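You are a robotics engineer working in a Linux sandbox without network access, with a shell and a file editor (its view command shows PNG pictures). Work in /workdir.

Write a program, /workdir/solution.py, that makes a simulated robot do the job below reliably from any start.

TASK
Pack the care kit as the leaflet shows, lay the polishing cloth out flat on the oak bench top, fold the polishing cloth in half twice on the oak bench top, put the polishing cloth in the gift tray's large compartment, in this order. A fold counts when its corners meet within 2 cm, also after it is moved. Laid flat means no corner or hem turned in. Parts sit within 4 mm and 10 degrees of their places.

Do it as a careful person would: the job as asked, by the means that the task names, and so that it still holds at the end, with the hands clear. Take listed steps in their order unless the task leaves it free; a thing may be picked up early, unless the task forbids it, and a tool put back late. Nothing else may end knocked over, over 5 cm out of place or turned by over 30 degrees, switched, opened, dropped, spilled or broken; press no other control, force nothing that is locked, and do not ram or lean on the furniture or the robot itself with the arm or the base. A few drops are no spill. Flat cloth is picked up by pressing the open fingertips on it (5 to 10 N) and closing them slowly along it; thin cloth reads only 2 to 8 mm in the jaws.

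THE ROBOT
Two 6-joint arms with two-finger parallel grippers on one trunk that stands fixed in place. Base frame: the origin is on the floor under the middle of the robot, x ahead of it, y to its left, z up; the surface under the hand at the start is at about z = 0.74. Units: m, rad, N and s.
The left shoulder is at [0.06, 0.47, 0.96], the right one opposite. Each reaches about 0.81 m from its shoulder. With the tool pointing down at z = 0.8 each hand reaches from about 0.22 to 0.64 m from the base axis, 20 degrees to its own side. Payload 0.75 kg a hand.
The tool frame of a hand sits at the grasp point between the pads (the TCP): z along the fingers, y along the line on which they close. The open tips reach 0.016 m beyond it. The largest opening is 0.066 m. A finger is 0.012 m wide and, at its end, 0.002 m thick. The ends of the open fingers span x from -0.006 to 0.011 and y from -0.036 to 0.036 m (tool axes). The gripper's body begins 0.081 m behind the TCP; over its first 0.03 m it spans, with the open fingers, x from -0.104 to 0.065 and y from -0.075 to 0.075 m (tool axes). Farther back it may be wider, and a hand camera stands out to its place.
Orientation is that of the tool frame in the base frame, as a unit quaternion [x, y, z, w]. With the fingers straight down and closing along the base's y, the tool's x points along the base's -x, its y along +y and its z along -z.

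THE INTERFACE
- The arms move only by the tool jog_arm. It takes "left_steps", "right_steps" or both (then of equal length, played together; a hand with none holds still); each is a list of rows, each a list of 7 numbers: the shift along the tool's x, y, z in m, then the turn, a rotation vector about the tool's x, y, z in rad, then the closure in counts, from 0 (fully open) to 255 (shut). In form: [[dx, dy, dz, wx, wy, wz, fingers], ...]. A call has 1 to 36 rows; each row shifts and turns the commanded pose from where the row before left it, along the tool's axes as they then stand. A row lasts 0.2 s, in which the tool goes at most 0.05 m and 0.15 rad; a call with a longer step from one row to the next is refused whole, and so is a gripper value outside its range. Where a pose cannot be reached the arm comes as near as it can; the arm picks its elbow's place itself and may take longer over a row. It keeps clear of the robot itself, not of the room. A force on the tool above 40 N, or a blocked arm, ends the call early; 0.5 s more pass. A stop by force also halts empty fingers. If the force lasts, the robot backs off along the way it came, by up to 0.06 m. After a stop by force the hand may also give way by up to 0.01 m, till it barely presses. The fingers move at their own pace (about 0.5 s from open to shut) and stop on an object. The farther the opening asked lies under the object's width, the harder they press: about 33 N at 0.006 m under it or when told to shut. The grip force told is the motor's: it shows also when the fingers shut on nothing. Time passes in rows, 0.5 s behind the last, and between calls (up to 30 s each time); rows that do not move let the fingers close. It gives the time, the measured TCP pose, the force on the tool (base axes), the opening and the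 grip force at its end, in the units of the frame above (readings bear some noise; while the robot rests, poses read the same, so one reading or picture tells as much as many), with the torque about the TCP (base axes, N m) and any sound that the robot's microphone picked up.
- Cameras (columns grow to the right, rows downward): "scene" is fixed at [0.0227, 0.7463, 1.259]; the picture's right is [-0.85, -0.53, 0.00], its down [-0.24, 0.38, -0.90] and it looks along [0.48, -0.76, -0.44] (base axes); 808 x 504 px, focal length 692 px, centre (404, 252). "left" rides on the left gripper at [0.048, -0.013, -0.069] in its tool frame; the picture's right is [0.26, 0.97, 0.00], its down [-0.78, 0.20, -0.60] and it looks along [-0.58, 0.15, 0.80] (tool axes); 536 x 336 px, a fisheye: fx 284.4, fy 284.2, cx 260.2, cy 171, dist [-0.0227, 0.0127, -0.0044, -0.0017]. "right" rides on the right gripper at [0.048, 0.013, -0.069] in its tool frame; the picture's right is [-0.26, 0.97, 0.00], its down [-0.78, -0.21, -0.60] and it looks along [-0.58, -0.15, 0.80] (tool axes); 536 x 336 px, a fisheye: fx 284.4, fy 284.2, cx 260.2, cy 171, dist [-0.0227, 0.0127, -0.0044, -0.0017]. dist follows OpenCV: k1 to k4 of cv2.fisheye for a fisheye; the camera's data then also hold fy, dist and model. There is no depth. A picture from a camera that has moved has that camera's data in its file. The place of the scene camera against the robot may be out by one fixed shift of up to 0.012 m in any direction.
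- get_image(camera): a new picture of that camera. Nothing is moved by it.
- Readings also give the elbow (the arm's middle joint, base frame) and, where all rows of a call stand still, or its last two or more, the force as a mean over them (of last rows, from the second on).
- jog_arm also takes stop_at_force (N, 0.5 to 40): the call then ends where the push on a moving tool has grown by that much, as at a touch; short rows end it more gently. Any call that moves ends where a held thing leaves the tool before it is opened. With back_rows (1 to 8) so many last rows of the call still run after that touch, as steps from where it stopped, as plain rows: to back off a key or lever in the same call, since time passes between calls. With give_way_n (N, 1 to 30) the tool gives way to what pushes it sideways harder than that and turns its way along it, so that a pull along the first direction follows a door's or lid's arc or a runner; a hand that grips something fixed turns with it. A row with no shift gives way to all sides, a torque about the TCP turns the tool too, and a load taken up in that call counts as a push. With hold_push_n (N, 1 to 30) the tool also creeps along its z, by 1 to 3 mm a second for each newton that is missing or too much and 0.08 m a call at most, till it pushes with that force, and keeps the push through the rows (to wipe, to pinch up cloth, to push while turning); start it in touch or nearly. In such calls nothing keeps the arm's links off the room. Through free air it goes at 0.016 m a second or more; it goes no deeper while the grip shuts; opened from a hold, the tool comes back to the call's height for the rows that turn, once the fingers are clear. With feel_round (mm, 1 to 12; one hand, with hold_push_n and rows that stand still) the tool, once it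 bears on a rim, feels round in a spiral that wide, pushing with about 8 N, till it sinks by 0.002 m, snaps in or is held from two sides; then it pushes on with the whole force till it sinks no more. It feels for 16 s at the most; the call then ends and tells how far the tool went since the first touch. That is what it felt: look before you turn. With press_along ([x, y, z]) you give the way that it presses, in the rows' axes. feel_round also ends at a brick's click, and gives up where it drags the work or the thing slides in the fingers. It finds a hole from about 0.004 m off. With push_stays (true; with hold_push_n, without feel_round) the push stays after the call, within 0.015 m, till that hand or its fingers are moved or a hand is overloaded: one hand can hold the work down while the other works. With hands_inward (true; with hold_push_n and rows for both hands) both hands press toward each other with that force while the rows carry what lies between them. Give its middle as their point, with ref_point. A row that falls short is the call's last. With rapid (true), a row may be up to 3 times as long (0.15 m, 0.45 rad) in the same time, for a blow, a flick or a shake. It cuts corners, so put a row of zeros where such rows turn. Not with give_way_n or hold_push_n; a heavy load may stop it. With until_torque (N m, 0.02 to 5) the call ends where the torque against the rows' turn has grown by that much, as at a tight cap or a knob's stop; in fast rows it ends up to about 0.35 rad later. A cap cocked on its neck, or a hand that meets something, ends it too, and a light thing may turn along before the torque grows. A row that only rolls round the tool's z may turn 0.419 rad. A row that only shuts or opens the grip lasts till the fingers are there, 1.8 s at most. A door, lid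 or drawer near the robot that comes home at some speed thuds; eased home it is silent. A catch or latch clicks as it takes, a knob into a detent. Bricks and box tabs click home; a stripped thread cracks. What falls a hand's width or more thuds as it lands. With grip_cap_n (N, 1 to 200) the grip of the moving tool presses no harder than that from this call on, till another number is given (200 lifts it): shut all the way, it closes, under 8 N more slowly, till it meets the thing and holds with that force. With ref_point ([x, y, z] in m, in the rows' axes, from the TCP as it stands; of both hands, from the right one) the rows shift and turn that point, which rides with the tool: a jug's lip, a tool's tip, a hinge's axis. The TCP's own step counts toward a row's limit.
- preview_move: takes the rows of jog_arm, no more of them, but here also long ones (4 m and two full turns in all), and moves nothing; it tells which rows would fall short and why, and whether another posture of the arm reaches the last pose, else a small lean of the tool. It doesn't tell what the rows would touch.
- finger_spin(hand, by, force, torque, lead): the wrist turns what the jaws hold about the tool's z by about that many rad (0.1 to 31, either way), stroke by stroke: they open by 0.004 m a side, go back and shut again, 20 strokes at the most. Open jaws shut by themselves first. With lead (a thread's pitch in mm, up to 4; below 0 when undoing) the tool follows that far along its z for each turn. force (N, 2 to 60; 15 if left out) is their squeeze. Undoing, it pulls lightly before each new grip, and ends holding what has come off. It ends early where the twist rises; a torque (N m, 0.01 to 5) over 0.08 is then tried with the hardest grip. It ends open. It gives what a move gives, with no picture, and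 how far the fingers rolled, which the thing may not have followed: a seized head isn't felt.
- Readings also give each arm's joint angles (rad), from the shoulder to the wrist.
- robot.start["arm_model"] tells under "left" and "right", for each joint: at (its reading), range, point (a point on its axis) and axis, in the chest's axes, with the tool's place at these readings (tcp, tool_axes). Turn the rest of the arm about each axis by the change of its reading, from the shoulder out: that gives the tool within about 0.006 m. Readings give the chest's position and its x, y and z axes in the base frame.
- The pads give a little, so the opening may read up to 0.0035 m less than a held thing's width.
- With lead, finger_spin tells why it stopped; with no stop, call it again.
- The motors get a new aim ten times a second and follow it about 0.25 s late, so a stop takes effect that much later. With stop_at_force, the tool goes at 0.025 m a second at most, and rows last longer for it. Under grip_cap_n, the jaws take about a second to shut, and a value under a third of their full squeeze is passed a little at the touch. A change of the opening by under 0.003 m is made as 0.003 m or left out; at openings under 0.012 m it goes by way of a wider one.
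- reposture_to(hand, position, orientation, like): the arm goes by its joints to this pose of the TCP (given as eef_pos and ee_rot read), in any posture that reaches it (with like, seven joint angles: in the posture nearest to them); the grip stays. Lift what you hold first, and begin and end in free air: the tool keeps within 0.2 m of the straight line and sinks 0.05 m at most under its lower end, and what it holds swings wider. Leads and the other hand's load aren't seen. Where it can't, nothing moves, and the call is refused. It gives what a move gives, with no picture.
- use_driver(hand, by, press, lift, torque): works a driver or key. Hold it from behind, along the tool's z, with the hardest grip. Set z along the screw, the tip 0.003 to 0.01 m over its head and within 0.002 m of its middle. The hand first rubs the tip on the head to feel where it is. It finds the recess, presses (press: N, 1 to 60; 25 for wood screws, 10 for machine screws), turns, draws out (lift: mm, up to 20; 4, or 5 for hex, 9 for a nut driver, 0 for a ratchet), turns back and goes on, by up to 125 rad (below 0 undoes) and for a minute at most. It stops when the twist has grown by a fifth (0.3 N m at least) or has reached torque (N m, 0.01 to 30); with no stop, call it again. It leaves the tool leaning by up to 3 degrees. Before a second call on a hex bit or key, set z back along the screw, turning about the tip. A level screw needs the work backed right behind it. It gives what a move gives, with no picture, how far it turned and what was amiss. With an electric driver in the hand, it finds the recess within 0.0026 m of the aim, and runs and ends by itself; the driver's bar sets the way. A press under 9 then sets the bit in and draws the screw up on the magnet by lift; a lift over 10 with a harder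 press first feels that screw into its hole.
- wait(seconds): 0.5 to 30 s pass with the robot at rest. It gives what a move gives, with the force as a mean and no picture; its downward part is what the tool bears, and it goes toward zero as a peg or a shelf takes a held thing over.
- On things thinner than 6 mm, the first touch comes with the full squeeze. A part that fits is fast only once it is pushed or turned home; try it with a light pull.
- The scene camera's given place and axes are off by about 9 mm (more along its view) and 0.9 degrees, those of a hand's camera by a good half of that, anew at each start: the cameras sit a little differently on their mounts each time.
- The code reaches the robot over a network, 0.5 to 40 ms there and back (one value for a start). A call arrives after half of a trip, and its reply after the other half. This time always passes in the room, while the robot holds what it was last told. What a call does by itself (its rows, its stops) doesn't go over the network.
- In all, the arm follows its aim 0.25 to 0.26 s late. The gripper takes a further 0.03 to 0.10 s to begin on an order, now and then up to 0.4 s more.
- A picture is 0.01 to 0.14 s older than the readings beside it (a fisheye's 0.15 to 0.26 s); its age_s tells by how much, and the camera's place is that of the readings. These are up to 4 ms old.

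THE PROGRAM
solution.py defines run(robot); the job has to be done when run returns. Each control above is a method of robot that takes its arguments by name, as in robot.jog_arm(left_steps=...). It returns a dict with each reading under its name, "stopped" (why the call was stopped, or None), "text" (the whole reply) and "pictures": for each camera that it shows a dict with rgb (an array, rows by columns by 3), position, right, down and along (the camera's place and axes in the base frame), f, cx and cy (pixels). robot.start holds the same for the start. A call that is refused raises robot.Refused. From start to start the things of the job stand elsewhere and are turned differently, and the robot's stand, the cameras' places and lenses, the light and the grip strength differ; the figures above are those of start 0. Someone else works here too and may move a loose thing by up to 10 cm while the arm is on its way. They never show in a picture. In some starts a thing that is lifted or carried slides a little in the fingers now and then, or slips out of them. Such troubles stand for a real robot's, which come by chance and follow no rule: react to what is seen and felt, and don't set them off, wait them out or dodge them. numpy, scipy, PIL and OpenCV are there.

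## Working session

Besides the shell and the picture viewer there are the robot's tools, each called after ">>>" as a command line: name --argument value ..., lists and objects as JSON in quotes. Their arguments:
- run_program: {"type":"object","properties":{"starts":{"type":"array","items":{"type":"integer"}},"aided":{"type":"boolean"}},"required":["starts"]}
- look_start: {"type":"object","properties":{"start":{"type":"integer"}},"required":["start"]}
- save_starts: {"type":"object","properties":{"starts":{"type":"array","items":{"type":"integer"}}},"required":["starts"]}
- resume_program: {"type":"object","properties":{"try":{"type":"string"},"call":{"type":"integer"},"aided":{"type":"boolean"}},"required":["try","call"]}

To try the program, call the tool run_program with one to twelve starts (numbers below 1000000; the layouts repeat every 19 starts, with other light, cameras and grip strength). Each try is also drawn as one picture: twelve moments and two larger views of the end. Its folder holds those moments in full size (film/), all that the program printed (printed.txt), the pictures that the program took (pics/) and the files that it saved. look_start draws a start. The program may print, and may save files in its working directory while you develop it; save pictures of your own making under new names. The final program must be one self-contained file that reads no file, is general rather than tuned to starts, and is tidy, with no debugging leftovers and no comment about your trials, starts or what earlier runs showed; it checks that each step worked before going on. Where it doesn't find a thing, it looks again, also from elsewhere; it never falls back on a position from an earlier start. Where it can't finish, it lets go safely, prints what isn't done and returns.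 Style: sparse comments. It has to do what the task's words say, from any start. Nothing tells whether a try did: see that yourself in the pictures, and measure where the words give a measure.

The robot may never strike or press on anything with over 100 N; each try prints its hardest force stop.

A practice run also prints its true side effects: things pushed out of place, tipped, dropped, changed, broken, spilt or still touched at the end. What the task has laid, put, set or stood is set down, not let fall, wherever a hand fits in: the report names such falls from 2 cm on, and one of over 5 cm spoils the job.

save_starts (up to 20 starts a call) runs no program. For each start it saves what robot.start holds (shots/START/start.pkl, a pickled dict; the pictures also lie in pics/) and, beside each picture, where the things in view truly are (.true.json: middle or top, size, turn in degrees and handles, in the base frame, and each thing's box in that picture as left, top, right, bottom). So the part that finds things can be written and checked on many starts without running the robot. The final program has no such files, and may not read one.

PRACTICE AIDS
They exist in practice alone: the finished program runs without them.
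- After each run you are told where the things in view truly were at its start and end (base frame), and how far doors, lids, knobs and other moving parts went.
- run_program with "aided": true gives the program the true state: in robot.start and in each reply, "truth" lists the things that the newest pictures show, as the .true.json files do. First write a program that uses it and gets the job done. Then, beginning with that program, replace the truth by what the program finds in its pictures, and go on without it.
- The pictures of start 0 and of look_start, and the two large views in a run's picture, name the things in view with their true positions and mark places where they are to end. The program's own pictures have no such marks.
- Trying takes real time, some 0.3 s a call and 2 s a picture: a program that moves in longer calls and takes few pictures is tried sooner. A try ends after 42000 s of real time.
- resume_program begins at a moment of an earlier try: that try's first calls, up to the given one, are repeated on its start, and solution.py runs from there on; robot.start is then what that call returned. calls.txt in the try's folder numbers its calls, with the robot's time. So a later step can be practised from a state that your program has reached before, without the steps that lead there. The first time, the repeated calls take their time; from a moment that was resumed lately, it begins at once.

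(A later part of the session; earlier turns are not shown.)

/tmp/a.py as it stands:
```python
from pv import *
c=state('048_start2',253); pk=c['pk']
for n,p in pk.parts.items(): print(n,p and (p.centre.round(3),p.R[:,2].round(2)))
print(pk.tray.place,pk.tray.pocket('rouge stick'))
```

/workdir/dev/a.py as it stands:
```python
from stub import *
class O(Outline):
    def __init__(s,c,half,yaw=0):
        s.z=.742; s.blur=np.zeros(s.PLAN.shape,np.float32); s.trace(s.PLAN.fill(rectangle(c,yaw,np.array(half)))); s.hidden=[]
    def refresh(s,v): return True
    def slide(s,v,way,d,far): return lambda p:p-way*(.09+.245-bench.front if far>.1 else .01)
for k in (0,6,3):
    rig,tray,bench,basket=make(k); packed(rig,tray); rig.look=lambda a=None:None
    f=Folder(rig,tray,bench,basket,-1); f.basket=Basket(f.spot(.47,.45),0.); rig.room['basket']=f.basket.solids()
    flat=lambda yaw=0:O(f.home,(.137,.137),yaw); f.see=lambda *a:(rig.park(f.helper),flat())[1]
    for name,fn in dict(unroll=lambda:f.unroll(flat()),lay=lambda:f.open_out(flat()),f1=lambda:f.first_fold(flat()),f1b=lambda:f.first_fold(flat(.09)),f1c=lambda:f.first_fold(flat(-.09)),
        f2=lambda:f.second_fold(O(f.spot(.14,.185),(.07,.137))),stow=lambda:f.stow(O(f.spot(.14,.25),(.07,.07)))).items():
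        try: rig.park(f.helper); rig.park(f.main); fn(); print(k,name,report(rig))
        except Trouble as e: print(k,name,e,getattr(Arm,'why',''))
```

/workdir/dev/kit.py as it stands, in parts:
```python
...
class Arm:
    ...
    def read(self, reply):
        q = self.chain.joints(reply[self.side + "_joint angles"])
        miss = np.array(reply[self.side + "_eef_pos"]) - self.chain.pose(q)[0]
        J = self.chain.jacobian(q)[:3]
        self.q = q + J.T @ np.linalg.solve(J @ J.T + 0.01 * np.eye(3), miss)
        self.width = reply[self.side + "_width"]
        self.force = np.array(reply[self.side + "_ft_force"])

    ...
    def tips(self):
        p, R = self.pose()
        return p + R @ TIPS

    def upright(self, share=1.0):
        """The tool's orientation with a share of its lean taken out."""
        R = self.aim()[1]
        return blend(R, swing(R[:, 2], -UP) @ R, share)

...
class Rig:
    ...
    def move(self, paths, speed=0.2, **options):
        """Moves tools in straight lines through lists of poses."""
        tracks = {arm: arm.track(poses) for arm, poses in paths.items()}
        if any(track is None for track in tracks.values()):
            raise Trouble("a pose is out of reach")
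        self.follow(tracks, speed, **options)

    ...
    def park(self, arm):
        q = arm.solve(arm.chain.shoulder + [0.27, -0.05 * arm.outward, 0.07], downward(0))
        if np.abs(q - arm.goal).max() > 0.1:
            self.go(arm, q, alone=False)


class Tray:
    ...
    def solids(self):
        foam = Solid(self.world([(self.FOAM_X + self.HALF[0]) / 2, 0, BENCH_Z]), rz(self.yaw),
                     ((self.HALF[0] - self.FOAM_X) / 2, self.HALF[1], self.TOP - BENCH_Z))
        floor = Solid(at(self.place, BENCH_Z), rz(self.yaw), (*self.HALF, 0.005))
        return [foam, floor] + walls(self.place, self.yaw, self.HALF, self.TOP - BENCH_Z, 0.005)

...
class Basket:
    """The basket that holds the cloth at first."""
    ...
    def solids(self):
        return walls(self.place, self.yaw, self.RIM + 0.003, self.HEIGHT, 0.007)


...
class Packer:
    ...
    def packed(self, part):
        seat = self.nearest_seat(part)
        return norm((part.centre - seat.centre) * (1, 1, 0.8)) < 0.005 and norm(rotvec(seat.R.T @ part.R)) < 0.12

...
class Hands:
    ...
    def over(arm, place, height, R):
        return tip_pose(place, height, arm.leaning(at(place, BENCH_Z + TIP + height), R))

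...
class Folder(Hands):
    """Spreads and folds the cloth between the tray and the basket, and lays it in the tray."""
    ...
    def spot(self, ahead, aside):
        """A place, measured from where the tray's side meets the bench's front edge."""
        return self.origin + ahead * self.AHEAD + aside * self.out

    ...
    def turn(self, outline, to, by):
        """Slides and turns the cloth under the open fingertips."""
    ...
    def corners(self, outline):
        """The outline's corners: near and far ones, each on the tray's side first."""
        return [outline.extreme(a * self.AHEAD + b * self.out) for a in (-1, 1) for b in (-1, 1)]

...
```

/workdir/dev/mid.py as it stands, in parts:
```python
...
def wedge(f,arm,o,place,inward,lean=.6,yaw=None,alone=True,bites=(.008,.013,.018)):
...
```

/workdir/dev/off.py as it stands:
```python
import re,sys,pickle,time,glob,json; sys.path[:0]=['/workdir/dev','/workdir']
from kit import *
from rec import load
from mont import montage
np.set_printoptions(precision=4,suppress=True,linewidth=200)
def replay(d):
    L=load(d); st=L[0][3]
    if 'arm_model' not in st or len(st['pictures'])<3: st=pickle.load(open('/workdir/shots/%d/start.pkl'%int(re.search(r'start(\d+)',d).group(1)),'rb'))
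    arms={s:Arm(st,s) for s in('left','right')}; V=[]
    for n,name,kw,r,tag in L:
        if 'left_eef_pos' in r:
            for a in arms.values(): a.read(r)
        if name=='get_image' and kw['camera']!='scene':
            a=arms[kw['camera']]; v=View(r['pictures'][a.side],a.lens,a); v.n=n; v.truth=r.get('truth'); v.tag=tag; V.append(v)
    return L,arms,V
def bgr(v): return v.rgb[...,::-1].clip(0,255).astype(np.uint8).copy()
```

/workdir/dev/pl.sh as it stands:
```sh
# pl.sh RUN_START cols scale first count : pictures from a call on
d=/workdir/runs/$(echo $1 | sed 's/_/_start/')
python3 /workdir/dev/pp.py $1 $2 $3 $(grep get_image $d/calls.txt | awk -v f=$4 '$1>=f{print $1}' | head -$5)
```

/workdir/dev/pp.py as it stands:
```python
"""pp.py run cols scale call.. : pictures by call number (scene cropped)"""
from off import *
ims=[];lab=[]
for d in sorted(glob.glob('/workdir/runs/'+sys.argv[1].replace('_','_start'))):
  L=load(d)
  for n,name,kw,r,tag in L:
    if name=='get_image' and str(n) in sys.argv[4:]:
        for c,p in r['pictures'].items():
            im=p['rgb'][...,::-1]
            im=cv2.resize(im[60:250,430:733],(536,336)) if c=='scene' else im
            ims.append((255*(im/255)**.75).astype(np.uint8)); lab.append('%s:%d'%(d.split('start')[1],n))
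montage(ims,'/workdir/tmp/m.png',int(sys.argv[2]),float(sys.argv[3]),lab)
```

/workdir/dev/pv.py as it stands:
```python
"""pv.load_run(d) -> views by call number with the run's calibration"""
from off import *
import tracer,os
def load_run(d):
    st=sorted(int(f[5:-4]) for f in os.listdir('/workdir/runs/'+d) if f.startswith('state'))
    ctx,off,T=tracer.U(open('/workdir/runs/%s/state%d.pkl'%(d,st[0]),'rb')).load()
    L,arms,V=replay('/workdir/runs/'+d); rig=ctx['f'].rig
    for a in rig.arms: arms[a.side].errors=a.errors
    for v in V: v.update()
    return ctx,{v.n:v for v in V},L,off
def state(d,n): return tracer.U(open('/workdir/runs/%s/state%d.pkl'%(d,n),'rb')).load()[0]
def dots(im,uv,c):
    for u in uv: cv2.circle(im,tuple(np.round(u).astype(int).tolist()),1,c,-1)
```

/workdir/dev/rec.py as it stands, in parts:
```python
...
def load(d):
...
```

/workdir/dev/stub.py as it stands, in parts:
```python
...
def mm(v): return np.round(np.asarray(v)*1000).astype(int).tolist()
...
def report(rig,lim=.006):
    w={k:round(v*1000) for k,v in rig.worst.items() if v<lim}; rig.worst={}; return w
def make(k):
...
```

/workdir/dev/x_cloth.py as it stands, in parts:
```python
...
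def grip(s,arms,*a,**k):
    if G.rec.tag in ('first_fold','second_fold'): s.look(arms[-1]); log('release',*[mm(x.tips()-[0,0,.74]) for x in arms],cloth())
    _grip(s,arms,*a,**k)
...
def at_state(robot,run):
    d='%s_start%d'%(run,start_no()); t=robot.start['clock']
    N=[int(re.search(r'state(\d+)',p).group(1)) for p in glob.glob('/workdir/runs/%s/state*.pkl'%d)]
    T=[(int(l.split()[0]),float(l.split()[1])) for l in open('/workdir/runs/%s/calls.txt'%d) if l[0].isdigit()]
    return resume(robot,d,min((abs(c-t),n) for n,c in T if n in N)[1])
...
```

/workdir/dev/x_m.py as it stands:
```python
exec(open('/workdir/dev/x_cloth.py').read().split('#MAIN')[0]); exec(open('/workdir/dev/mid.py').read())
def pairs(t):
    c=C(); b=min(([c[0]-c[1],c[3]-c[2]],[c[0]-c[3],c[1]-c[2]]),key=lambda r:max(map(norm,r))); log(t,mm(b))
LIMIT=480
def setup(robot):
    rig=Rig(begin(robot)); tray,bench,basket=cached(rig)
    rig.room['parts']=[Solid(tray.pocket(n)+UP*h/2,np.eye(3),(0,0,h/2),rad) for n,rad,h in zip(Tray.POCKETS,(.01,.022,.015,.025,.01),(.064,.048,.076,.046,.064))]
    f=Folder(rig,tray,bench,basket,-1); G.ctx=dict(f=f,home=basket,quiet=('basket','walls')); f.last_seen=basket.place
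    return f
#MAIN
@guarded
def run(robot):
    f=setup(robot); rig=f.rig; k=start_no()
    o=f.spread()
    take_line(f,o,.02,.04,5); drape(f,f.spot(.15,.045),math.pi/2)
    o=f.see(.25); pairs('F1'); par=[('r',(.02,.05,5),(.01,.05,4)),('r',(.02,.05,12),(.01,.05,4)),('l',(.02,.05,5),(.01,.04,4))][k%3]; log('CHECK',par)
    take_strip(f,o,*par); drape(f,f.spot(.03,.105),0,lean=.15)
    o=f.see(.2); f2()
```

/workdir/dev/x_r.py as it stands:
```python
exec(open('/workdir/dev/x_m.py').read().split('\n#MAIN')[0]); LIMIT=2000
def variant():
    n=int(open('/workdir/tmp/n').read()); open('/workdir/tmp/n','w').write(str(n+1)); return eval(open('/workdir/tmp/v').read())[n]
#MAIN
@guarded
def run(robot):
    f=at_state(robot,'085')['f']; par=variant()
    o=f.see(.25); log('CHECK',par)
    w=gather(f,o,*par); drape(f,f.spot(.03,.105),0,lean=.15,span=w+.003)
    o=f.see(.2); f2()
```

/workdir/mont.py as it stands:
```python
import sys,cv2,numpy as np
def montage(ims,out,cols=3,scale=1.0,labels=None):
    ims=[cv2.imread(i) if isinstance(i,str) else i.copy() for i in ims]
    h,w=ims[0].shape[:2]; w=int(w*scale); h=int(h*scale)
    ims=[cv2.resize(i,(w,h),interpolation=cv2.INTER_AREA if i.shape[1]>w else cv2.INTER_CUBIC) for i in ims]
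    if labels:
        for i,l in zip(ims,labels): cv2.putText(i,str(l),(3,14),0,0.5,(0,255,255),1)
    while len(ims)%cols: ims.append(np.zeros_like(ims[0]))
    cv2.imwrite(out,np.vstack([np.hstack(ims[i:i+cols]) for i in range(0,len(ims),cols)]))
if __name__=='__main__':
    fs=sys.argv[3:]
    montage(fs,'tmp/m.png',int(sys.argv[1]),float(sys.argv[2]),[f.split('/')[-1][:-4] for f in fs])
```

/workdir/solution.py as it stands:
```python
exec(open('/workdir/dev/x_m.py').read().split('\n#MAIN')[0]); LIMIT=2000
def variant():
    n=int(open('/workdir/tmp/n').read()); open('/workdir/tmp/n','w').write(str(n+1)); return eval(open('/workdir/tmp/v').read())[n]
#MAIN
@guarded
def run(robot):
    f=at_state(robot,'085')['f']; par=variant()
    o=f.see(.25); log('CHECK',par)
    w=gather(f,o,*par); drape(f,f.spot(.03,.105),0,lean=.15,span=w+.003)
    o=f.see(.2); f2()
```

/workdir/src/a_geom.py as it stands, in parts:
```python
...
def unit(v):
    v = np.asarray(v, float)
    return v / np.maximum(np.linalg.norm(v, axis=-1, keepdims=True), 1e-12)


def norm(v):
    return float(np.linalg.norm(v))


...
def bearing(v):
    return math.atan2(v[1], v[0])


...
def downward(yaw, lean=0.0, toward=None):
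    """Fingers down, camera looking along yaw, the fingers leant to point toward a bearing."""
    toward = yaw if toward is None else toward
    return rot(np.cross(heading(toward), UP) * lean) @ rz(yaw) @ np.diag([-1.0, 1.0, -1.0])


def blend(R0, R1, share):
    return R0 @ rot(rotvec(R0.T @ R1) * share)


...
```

```bash
cd /workdir; for d in runs/085_start*; do grep -A9 "CHECK" $d/log.txt | grep -v "see@" | cut -c11-150; done | head -64
```

```text
 CHECK ('r', (0.02, 0.05, 5), (0.01, 0.05, 4))
 mid [[409, -173, 0], [405, -66, 0]] [ 0.01 -0.27 -0.96] [[555,-176,13],[278,-181,1],[264,-180,1],[537,-185,6]] 0.51
 shut right 8.1 [2, 0, 5] [21, 25, -20, -18] roll 0.008 [[537,-192,12],[299,-194,1],[289,-197,1],[517,-198,4]] 0.47
 lean 0.6 54
 shut left 2.1 [3, -5, 8] [2, 1, 3, 3] roll 0.011 [[533,-188,7],[298,-182,1],[289,-182,2],[512,-197,1]] 0.40
 held 0.0021 0.0078 0.38
 pic [409, -64, 88] [409, -169, 91] [[502,-171,5],[335,-170,1],[333,-174,2],[451,-193,1]] 0.30
 pic [466, -74, 161] [470, -182, 161] [[504,-82,6],[398,-98,1],[456,-170,32],[469,-177,50]] 0.16
 pic [294, -76, 16] [293, -182, 20] [[468,-57,8],[349,-99,1],[411,-173,1],[398,-201,2]] 0.31
 CHECK ('r', (0.02, 0.05, 12), (0.01, 0.05, 4))
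 mid [[417, -184, 0], [404, -72, 0]] [ 0.02 -0.29 -0.96] [[574,-181,1],[329,-170,1],[279,-199,7],[553,-186,12]] 0.52
 shut right 8.6 [3, 3, 4] [21, 29, -12, -19] roll 0.015 [[562,-193,1],[351,-174,1],[309,-214,8],[534,-200,12]] 0.48
 lean 0.52 66
 shut left 20.4 [-3, -4, 6] [1, -2, 0, 1] roll 0.001 [[562,-188,1],[348,-173,1],[301,-210,6],[528,-202,10]] 0.46
 held 0.0034 0.0084 0.35
 pic [397, -73, 88] [418, -183, 93] [[510,-192,2],[401,-161,1],[353,-197,4],[477,-205,6]] 0.29
 pic [456, -81, 163] [476, -187, 163] [[493,-197,15],[490,-168,60],[451,-179,43],[516,-207,61]] 0.11
 pic [278, -80, 15] [300, -189, 20] [[441,-169,1],[395,-158,14],[375,-160,1],[416,-185,18]] 0.26
 CHECK ('r', (0.02, 0.05, 5), (0.01, 0.05, 4))
 mid [[414, -185, 0], [411, -73, 0]] [-0.   -0.35 -0.94] [[554,-196,1],[279,-189,1],[278,-190,10],[552,-194,5]] 0.51
 shut right 3.7 [2, 1, 5] [20, 21, -18, -44] roll 0.011 [[536,-209,1],[299,-203,1],[299,-204,10],[508,-217,2]] 0.48
 lean 0.44 77
 shut left 3.0 [6, -8, 9] [-1, -2, 1, 2] roll 0.019 [[533,-207,1],[299,-186,1],[297,-188,8],[505,-216,3]] 0.41
 held 0.003 0.0037 0.32
 pic [414, -73, 85] [414, -182, 91] [[477,-209,1],[348,-189,1],[346,-192,6],[462,-213,12]] 0.26
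 pic [469, -74, 163] [470, -183, 161] [[466,-187,31],[460,-177,38],[441,-178,44],[511,-203,70]] 0.10
 pic [293, -75, 17] [295, -180, 17] [[419,-183,1],[408,-155,1],[397,-173,1],[397,-198,1]] 0.23
 CHECK ('l', (0.02, 0.05, 5), (0.01, 0.04, 4))
 mid [[399, -187, 0], [389, -74, 0]] [-0.   -0.3  -0.96] [[536,-198,1],[260,-167,1],[261,-179,14],[523,-199,8]] 0.50
 shut left 1.3 [3, -5, 9] [3, 3, 3, 1] roll 0.013 [[540,-184,1],[263,-162,2],[265,-168,17],[526,-180,8]] 0.47
 lean 0.68 11
 shut right 9.7 [2, 2, 4] [19, 20, -15, -16] roll 0.009 [[525,-192,1],[281,-185,1],[284,-195,13],[510,-187,8]] 0.44
   stopped stopped in row 3 (left hand): the held thing left the tool; the commanded pose is now the measured o
 EXC Stopped('stopped in row 3 (left hand): the held thing left the tool; the commanded pose is now the measured one') [('run', 17), ('take_
 CHECK ('l', (0.02, 0.05, 5), (0.01, 0.04, 4))
 mid [[401, -190, 0], [401, -76, 0]] [-0.01 -0.32 -0.95] [[544,-197,1],[266,-191,6],[262,-196,9],[539,-198,11]] 0.52
 shut left 3.1 [5, -5, 9] [2, 1, -2, -1] roll 0.015 [[543,-189,1],[268,-179,5],[264,-184,8],[539,-190,12]] 0.49
 lean 0.68 25
 shut right 9.0 [0, 2, 4] [22, 22, -18, -21] roll 0.001 [[521,-202,1],[292,-197,5],[288,-202,8],[513,-203,12]] 0.43
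 held 0.0027 0.0023 0.35
 pic [396, -75, 87] [399, -188, 92] [[451,-217,1],[361,-215,10],[355,-225,4],[443,-218,8]] 0.27
 pic [460, -74, 164] [462, -189, 159] [[458,-200,45],[438,-182,56],[428,-191,55],[480,-218,70]] 0.12
 pic [285, -76, 17] [285, -190, 18] [[400,-207,3],[384,-201,2],[377,-211,1],[389,-214,6]] 0.24
 CHECK ('r', (0.02, 0.05, 5), (0.01, 0.05, 4))
 mid [[400, -193, 0], [398, -80, 0]] [-0.01 -0.32 -0.95] [[544,-204,1],[270,-199,4],[266,-203,8],[533,-206,6]] 0.51
 shut right 8.0 [1, 0, 4] [22, 25, -10, -12] roll 0.005 [[534,-215,1],[292,-214,4],[291,-219,8],[521,-216,6]] 0.48
 lean 0.44 77
 shut left 2.5 [3, -5, 8] [-4, -4, 6, 5] roll 0.004 [[541,-199,1],[287,-199,5],[292,-209,6],[516,-209,7]] 0.44
 held 0.0025 0.0023 0.32
 pic [398, -76, 84] [399, -195, 91] [[494,-195,1],[327,-187,3],[336,-203,1],[455,-205,2]] 0.32
 pic [458, -75, 157] [457, -192, 160] [[458,-129,1],[425,-133,11],[438,-190,42],[464,-199,45]] 0.13
 pic [279, -77, 18] [281, -192, 17] [[449,-100,1],[381,-127,1],[394,-185,1],[395,-200,7]] 0.30
 CHECK ('r', (0.02, 0.05, 12), (0.01, 0.05, 4))
 mid [[396, -174, 0], [394, -67, 0]] [-0.01 -0.3  -0.96] [[542,-195,3],[267,-187,1],[259,-155,14],[519,-201,5]] 0.50
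 shut right 9.5 [1, 3, 4] [22, 16, -18, -26] roll 0.009 [[524,-209,3],[288,-199,1],[275,-168,12],[493,-214,6]] 0.47
 lean 0.56 60
 shut left 5.5 [2, -5, 8] [-3, 2, 2, 3] roll 0.010 [[529,-199,2],[284,-184,1],[276,-153,12],[499,-207,5]] 0.42
 held 0.0034 0.009 0.38
 pic [393, -62, 85] [395, -175, 91] [[478,-202,2],[336,-179,1],[325,-150,4],[433,-203,2]] 0.28
 pic [457, -73, 157] [457, -182, 159] [[454,-176,3],[434,-172,34],[431,-148,45],[444,-190,51]] 0.11
 pic [282, -75, 19] [283, -180, 19] [[391,-168,14],[404,-152,1],[385,-145,1],[384,-210,8]] 0.27
 CHECK ('l', (0.02, 0.05, 5), (0.01, 0.04, 4))
 mid [[405, -199, 0], [400, -83, 0]] [-0.01 -0.35 -0.94] [[547,-202,1],[269,-201,1],[269,-203,11],[538,-204,8]] 0.51
 shut left 5.0 [5, -5, 9] [1, 1, 1, 1] roll 0.013 [[550,-191,1],[271,-193,1],[272,-195,10],[540,-188,8]] 0.48
```

```bash
cd /workdir/dev; cat >> mid.py <<'E'

def rehang1(f,o,inward,shift=0.,travel=.17):
    rig,a=f.rig,f.main
    wedge(f,a,o,o.centre-.07*inward+shift*f.AHEAD,inward)
    c=at(a.tips(),0); R=a.aim()[1]; U=a.upright(); far=c+travel*inward
    def go(marks,**k): rig.move({a:[f.over(a,p,h,blend(U,R,l)) for p,h,l in marks]},.1,**k); pic('right','scene')
    go([(c+.02*inward,.06,1),(c+.07*inward,.12,.5),(far,.175,0)],still=6)
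    go([(far-s*travel*inward,h,l) for s,h,l in ((0,.14,0),(.17,.116,0),(.42,.076,.2),(.67,.044,.6),(.88,.024,1),(1,.01,1))])
    rig.grip([a],.016,2)
    rig.move({a:[(a.aim()[0]-d*inward+h*UP,R) for d,h in ((.02,.002),(.03,.06))]},.06)
    f.last_seen=c+.07*inward
def rehang2(f,o,travel=.16,splay=(.5,.3),inset=.016):
    """double hinge toward the robot"""
    rig,L,Rr=f.rig,f.helper,f.main; S={L:-1,Rr:1}
    n0,n1,_,_=f.corners(o); along=unit(n1-n0); inward=np.cross(along,UP)*f.side
    for a,p,s in ((Rr,n1,splay[0]),(L,n0,splay[1])):
        d=rz(-S[a]*s*f.side)@inward; p=f.corners(o)[a is Rr]
        wedge(f,a,o,p-S[a]*inset*along,d,yaw=bearing(S[a]*along)-S[a]*s*f.side,alone=a is Rr)
    R={a:a.aim()[1] for a in S}; span=max(norm(L.tips()-Rr.tips()),.14-2*inset-.008)+.003; c=(at(L.tips(),0)+at(Rr.tips(),0))/2; log('span',mm([span,norm(L.tips()-Rr.tips())]))
    end=f.spot(.06,.11); start=end+travel*f.AHEAD
    def go(marks,**k):
        rig.move({a:[f.over(a,p+S[a]*span/2*f.out,h,ry(.5*(1-l))@R[a]) for p,h,l in marks] for a in S},.1,**k); pic('right','scene')
    go([(c+.02*inward,.06,1),(c+.07*inward,.12,.5),(start,.17,0)],still=6)
    go([(start-s*travel*f.AHEAD,h,l) for s,h,l in ((0,.14,0),(.17,.116,0),(.42,.076,.2),(.67,.044,.6),(.88,.024,1),(1,.01,1))])
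    rig.grip(list(S),.016,2)
    rig.move({a:[(a.aim()[0]-d*unit(at(R[a][:,2],0))+h*UP,a.aim()[1]) for d,h in ((.02,.002),(.025,.06))] for a in S},.06)
    f.last_seen=end+.07*f.AHEAD
E
cat > k2.py <<'E'
exec(open('a.py').read().split('for k in')[0]); exec(open('mid.py').read())
pic=lambda *a:0; log=lambda *a:print('  ',*a) if a[0] in('lean','span','mid') else 0; cloth=lambda:''; C=lambda:np.zeros((4,3))
for k in (0,6):
  for name,fn in dict(one=lambda:rehang1(f,O(f.spot(.13,.19),(.07,.07)),f.out),two=lambda:rehang2(f,O(f.spot(.14,.12),(.07,.07))),two2=lambda:rehang2(f,O(f.spot(.14,.12),(.07,.07)),splay=(.7,.5),inset=.012)).items():
    rig,tray,bench,basket=make(k); packed(rig,tray); rig.look=lambda a=None:None
    f=Folder(rig,tray,bench,basket,-1); f.basket=Basket(f.spot(.47,.45),0.); rig.room['basket']=f.basket.solids()
    try:
        rig.park(f.helper); rig.park(f.main); fn(); print(k,name,report(rig,.012))
    except Trouble as e: import traceback; print(k,name,e,getattr(Arm,'why',''),[(x.name,x.lineno) for x in traceback.extract_tb(e.__traceback__)])
E
python3 k2.py
```

```text
0 one {}
   span [103, 99]
0 two a pose is out of reach ('right', 1, [408, -202, 875], 'from', array([ 0.81,  0.27,  2.34, -1.71,  0.22, -2.73]), 'to', array([0.6113, 0.2248, 1.9971, 0.1458, 0.5704, 1.6199])) [('<module>', 8), ('<lambda>', 4), ('rehang2', 151), ('go', 150), ('move', 583)]
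   span [111, 105]
0 two2 a pose is out of reach ('right', 1, [408, -207, 875], 'from', array([ 0.72,  0.25,  2.39, -2.96,  0.18, -1.72]), 'to', array([0.5376, 0.2242, 2.0121, 0.4185, 0.5884, 1.1515])) [('<module>', 8), ('<lambda>', 4), ('rehang2', 151), ('go', 150), ('move', 583)]
6 one {}
   span [103, 99]
6 two a pose is out of reach ('right', 1, [396, -204, 875], 'from', array([ 0.84,  0.25,  2.37, -1.76,  0.2 , -2.66]), 'to', array([0.6308, 0.1994, 2.0385, 0.1248, 0.5203, 1.6483])) [('<module>', 8), ('<lambda>', 4), ('rehang2', 151), ('go', 150), ('move', 583)]
   span [111, 105]
6 two2 a pose is out of reach ('right', 1, [396, -209, 875], 'from', array([ 0.75,  0.24,  2.41, -2.84,  0.13, -1.83]), 'to', array([0.555 , 0.198 , 2.0548, 0.4077, 0.5362, 1.1669])) [('<module>', 8), ('<lambda>', 4), ('rehang2', 151), ('go', 150), ('move', 583)]
```

```bash
cd /workdir/dev; python3 - <<'E'
s=open('mid.py').read()
s=s.replace("ry(.5*(1-l))@R[a])","blend(downward(bearing(S[a]*along),-.3),R[a],l))")
s=s.replace("go([(c+.02*inward,.06,1),(c+.07*inward,.12,.5),(start,.17,0)],still=6)","go([(c+.02*inward,.06,.4),(c+.07*inward,.12,0),(start,.17,0)],still=6)")
open('mid.py','w').write(s)
s=open('x_r.py').read()
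s=s[:s.index("    f=at_state")]+'''    f=at_state(robot,'089')['f']; par=variant()
    o=f.see(.25); log('CHECK',par)
    if par[0]==1: f.turn(o,f.spot(.13,.19),0); o=f.see(.2); rehang1(f,o,f.out,*par[1:])
    else: f.turn(o,f.spot(.15,.135),math.pi/2); o=f.see(.2); rehang2(f,o,*par[1:])
    o=f.see(.2); f2()
'''
open('x_r.py','w').write(s)
E
python3 k2.py; cp x_r.py ../solution.py; echo 0 > ../tmp/n; echo "[(1,),(2,)]" > ../tmp/v; ls ../runs/089_start12
```

```text
0 one {}
   span [103, 99]
0 two a pose is out of reach ('right', 0, [358, -202, 815], 'from', array([ 0.87,  0.46,  2.37, -2.38,  0.37, -1.97]), 'to', array([0.6793, 0.2875, 2.15  , 0.2147, 0.4191, 1.8839])) [('<module>', 8), ('<lambda>', 4), ('rehang2', 151), ('go', 150), ('move', 583)]
   span [111, 105]
0 two2 a pose is out of reach ('right', 0, [357, -207, 815], 'from', array([ 0.78,  0.45,  2.4 , -2.93,  0.34, -1.7 ]), 'to', array([0.649 , 0.2807, 2.1671, 0.3441, 0.4165, 1.6618])) [('<module>', 8), ('<lambda>', 4), ('rehang2', 151), ('go', 150), ('move', 583)]
6 one {}
   span [103, 99]
6 two a pose is out of reach ('right', 0, [346, -204, 815], 'from', array([ 0.9 ,  0.45,  2.4 , -2.39,  0.35, -1.95]), 'to', array([0.7022, 0.2672, 2.1888, 0.1939, 0.3661, 1.9161])) [('<module>', 8), ('<lambda>', 4), ('rehang2', 151), ('go', 150), ('move', 583)]
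   span [111, 105]
6 two2 a pose is out of reach ('right', 0, [345, -209, 815], 'from', array([ 0.81,  0.44,  2.44, -2.9 ,  0.33, -1.7 ]), 'to', array([0.6712, 0.2601, 2.2064, 0.3306, 0.3624, 1.6857])) [('<module>', 8), ('<lambda>', 4), ('rehang2', 151), ('go', 150), ('move', 583)]
calls.txt
film
film.png
log.pkl
log.txt
pics
printed.txt
solution.py
state154.pkl
state183.pkl
```

>>> resume_program --try "089_start12" --call 183 --aided true

```text
start 12: the program ran to its end; ended at 432 s after 38 calls; force stops 0; side effects: care basket was pushed out of place; picture: runs/093_start12/film.png
truly, at the start (base frame, m): silver dip jar middle [0.455, 0.251, 0.772], turned -118.0 degrees; gem wash bottle middle [0.636, 0.231, 0.755], turned -93.0 degrees; rouge stick middle [0.391, 0.206, 0.769], turned 108.0 degrees; polish stick middle [0.277, 0.283, 0.772], turned 47.0 degrees; buffing block middle [0.34, 0.315, 0.768], turned -17.0 degrees; polishing cloth middle [0.513, -0.402, 0.759], its own corners [[0.621, -0.333, 0.781], [0.442, -0.305, 0.745], [0.402, -0.459, 0.745], [0.583, -0.478, 0.747]], 41% lying open; oak bench top top [0.645, 0.085, 0.74], turned -90.0 degrees; gift tray's large compartment top [0.396, 0.085, 0.745], turned -90.0 degrees; care goods board middle [0.44, 0.265, 0.744], turned -90.0 degrees; gift tray middle [0.43, 0.085, 0.753], turned -90.0 degrees; small basket middle [0.51, -0.4, 0.77], turned -105.0 degrees
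truly, at the end (base frame, m): silver dip jar middle [0.455, 0.251, 0.772], turned -118.0 degrees; gem wash bottle middle [0.636, 0.231, 0.755], turned -93.0 degrees; rouge stick middle [0.391, 0.206, 0.769], turned 108.0 degrees; polish stick middle [0.277, 0.283, 0.772], turned 47.0 degrees; buffing block middle [0.34, 0.315, 0.768], turned -17.0 degrees; polishing cloth middle [0.385, -0.23, 0.754], its own corners [[0.456, -0.283, 0.741], [0.432, -0.235, 0.768], [0.421, -0.252, 0.753], [0.437, -0.316, 0.743]], 26% lying open; oak bench top top [0.645, 0.085, 0.74], turned -90.0 degrees; gift tray's large compartment top [0.396, 0.085, 0.745], turned -90.0 degrees; gift tray middle [0.43, 0.085, 0.753], turned -90.0 degrees; care goods board middle [0.44, 0.265, 0.744], turned -90.0 degrees; small basket middle [0.719, -0.478, 0.77], turned -90.0 degrees
```

```bash
cd /workdir; tail -n +2 runs/093_start12/log.txt; cd dev; sh pl.sh 093_12 5 0.55 198 15
```

```text
 190  382  CHECK (1,)
 195  393  turn@190   w25.4/66.0 [[475,-257,3],[453,-238,2],[417,-255,1],[461,-286,2]] 0.29
 201  400  see@195  share 0.29 c[394, -210] short 107  w25.4/66.0 [[475,-257,3],[453,-238,2],[417,-255,1],[461,-286,2]] 0.29
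 207  409  wedge [394, -128, 0] [2, -15, 7] 2.9 [[471,-252,2],[449,-231,2],[414,-248,1],[457,-280,3]] 0.28
 210  414  pic [325, 424, 275] [393, -313, 174] [[461,-277,1],[444,-308,78],[432,-285,67],[447,-314,6]] 0.14
 213  418  pic [325, 424, 275] [396, -143, 9] [[460,-280,1],[436,-230,29],[424,-249,15],[441,-313,3]] 0.25
 221  431  see@215  share 0.24 c[392, -230] short 155  w25.4/65.6 [[460,-280,1],[436,-232,28],[425,-249,13],[441,-313,3]] 0.26
 221  431  F2 [[-19, -33, 2], [-35, 31, 12], [-24, 48, 27]] 81
```

View /workdir/tmp/m.png

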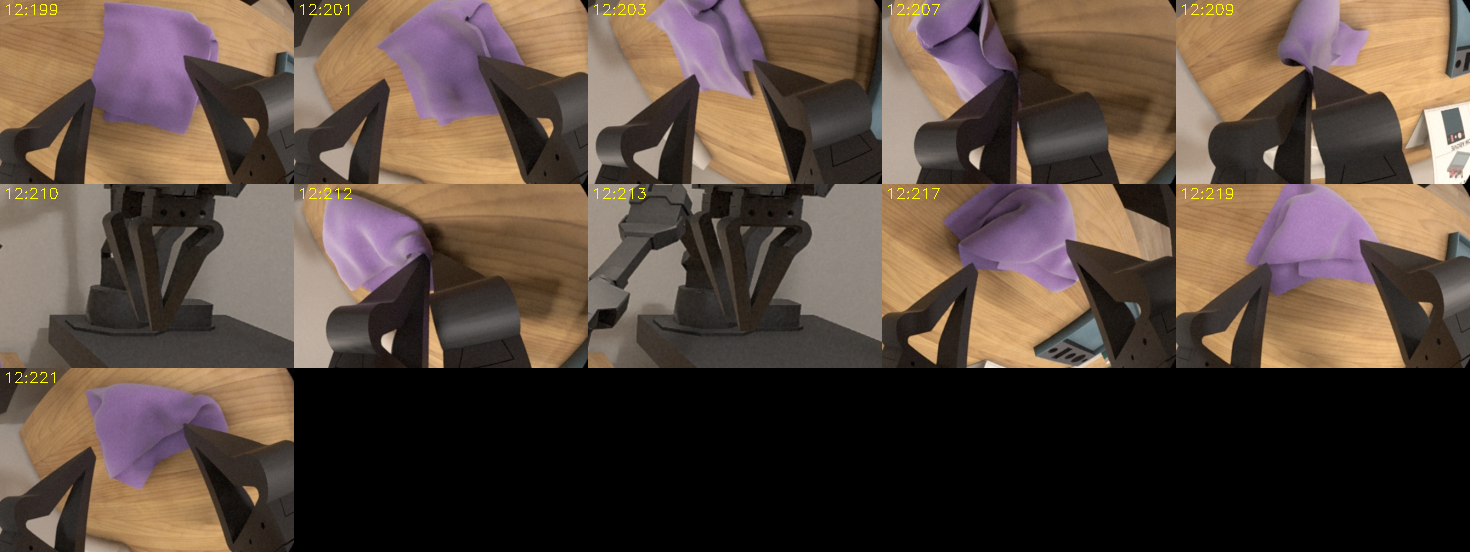

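```bash
cd /workdir/dev; python3 pp.py 093_12 2 1.3 190 201 203 207
```

```text
(no output)
```

View /workdir/tmp/m.png

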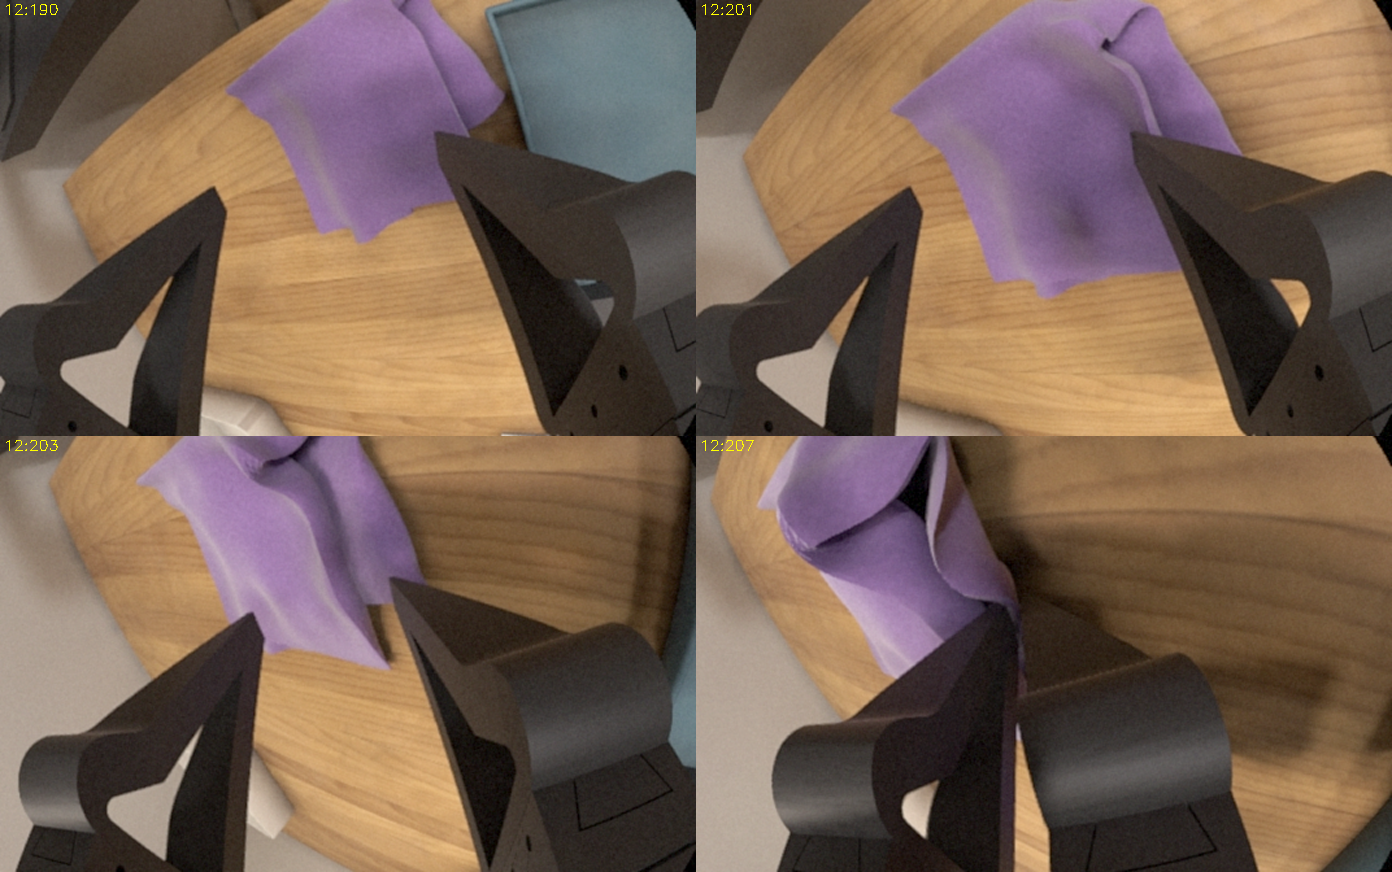

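```bash
cd /workdir; ls runs/093_start12/film; ls -d runs/*_start6/film runs/*_start14/film 2>/dev/null | tail -3; ls runs/*_start6/film.png | tail -2
```

```text
00_318s.png
01_336s.png
02_336s.png
03_354s.png
04_378s.png
05_378s.png
06_398s.png
07_398s.png
08_414s.png
09_418s.png
10_418s.png
11_432s.png
runs/084_start6/film.png
runs/085_start6/film.png
```

View /workdir/runs/084_start6/film.png

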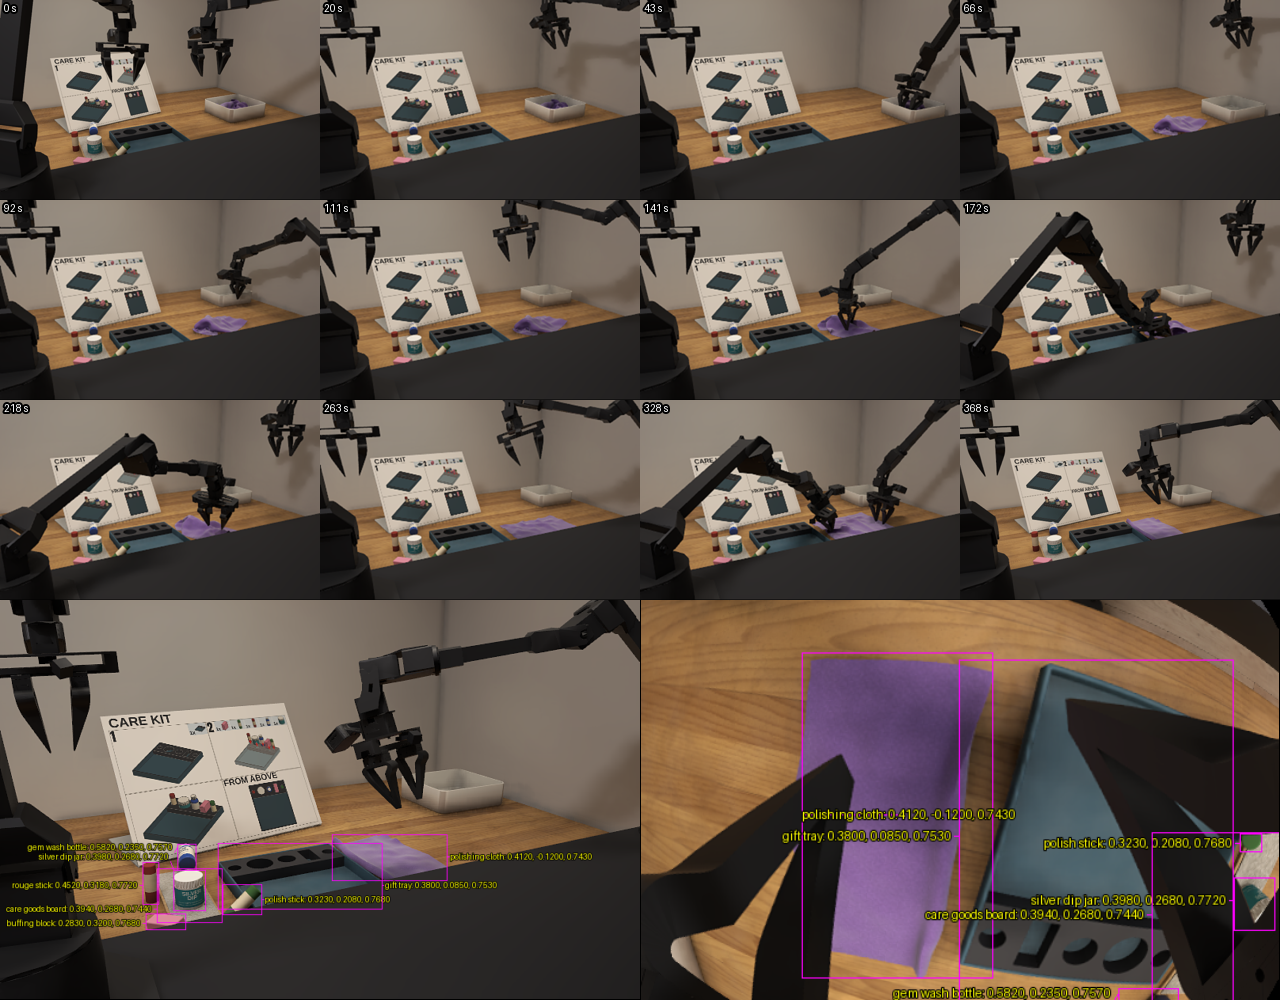

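```bash
cd /workdir/dev; cat > g1.py <<'E'
from off import *
ims=[];lab=[]
for run in ('084_start6','085_start12'):
    L=load('/workdir/runs/'+run); c=[]
    for n,name,kw,r,tag in L:
        if name=='get_image':
            for cam,p in r['pictures'].items():
                if cam!='scene':
                    d=np.array([.19,-.19,.76])-np.array(p['position']); c.append((-(d/np.linalg.norm(d))@p['along'],n,cam,p))
    c.sort(key=lambda t:t[0])
    for s,n,cam,p in c[0:6:2]:
        ims.append((255*(p['rgb'][...,::-1]/255)**.6).astype(np.uint8)); lab.append('%s %d %s'%(run[9:],n,np.round(p['position'],2)))
montage(ims,'/workdir/tmp/m.png',3,.9,lab)
E
python3 g1.py; cat ../src/g_bench.py | sed -n 1,50p
```

```text
def mosaic(plan, views, z, measure):
    """The mean of a measure of colour over all views of the plane at height z."""
    total, count = np.zeros((2, *plan.shape), np.float32)
    for view in views:
        colours, seen = plan.lay(view, z)
        total += seen * measure(colours)
        count += seen
    return total / np.maximum(count, 1)


def fit_box(plan, image, half, filled=True):
    """The place and yaw at which a rectangle, or its rim alone, best matches an image, and how well."""
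    size = math.ceil((norm(half) + 0.02) / plan.cell)
    grid = plan.cell * np.dstack(np.meshgrid(*[np.arange(-size, size + 1)] * 2))

    def fit(yaw):
        gap = (np.abs(grid @ rz(yaw)[:2, :2]) - half).max(-1) / plan.cell
        body, rim = np.clip(0.5 - gap, 0, 1), np.clip(1 - np.abs(gap) / (3 if filled else 1.5), 0, 1)
        kernel = (body / body.sum() / 2 + rim * (2 * body - 1) / rim.sum()) if filled else rim / rim.sum()
        score = cv2.filter2D(image.astype(np.float32), -1, kernel.astype(np.float32), borderType=cv2.BORDER_CONSTANT)
        k = np.unravel_index(np.argmax(score), score.shape)
        return float(score[k]), yaw, tuple(plan.xy[k])
    rough = max(fit(yaw) for yaw in np.arange(-math.pi / 2, math.pi / 2, 0.06))[1]
    score, yaw, place = max(fit(rough + turn) for turn in np.arange(-0.05, 0.051, 0.01))
    return at(place, 0), yaw, score


class Bench:
    """The bench's edges and what stands on it besides the kit."""
    PLAN = Plan((0.1, -0.95), (1.15, 0.95), 0.004)
    LEAFLET, BOARD = np.array([0.0965, 0.21, 0.1325]), np.array([0.15, 0.0375, 0.004])

    def __init__(self, views, tray):
        plan = self.PLAN
        wood = mosaic(plan, views, BENCH_Z, is_wood)
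        lit = mosaic(plan, views, BENCH_Z, lambda c: is_wood(c) & (c[..., 0] > 125))
        x, y = plan.xy[0, :, 0], plan.xy[:, 0, 1]
        self.front = self.ends(x, lit.mean(0), tray.footprint(0.015)[:, 0])[0]
        self.back = self.ends(x, np.percentile(wood, 85, axis=0), tray.footprint()[:, 0])[1]
        right, left = self.ends(y, wood[:, x > self.front].mean(1), tray.footprint(0.2)[:, 1])
        self.sides = {-1: right, 1: left}
        self.solids = {"walls": [Solid((0.7, y + side * 0.1, 1), np.eye(3), (1, 0.1, 1)) for side, y in self.sides.items()]}
        covered = (wood < 0.2) & plan.fill([(self.front, right), (self.back, right), (self.back, left), (self.front, left)])
        covered &= ~plan.fill(tray.footprint(0.004))
        place, yaw, score = fit_box(plan, covered * (1 - 0.3 * x), self.LEAFLET[:2] - (0.02, 0))
        if score > 0.4:
            place += 0.02 * heading(yaw)
            lean = math.atan2(self.LEAFLET[0], self.LEAFLET[2])
```

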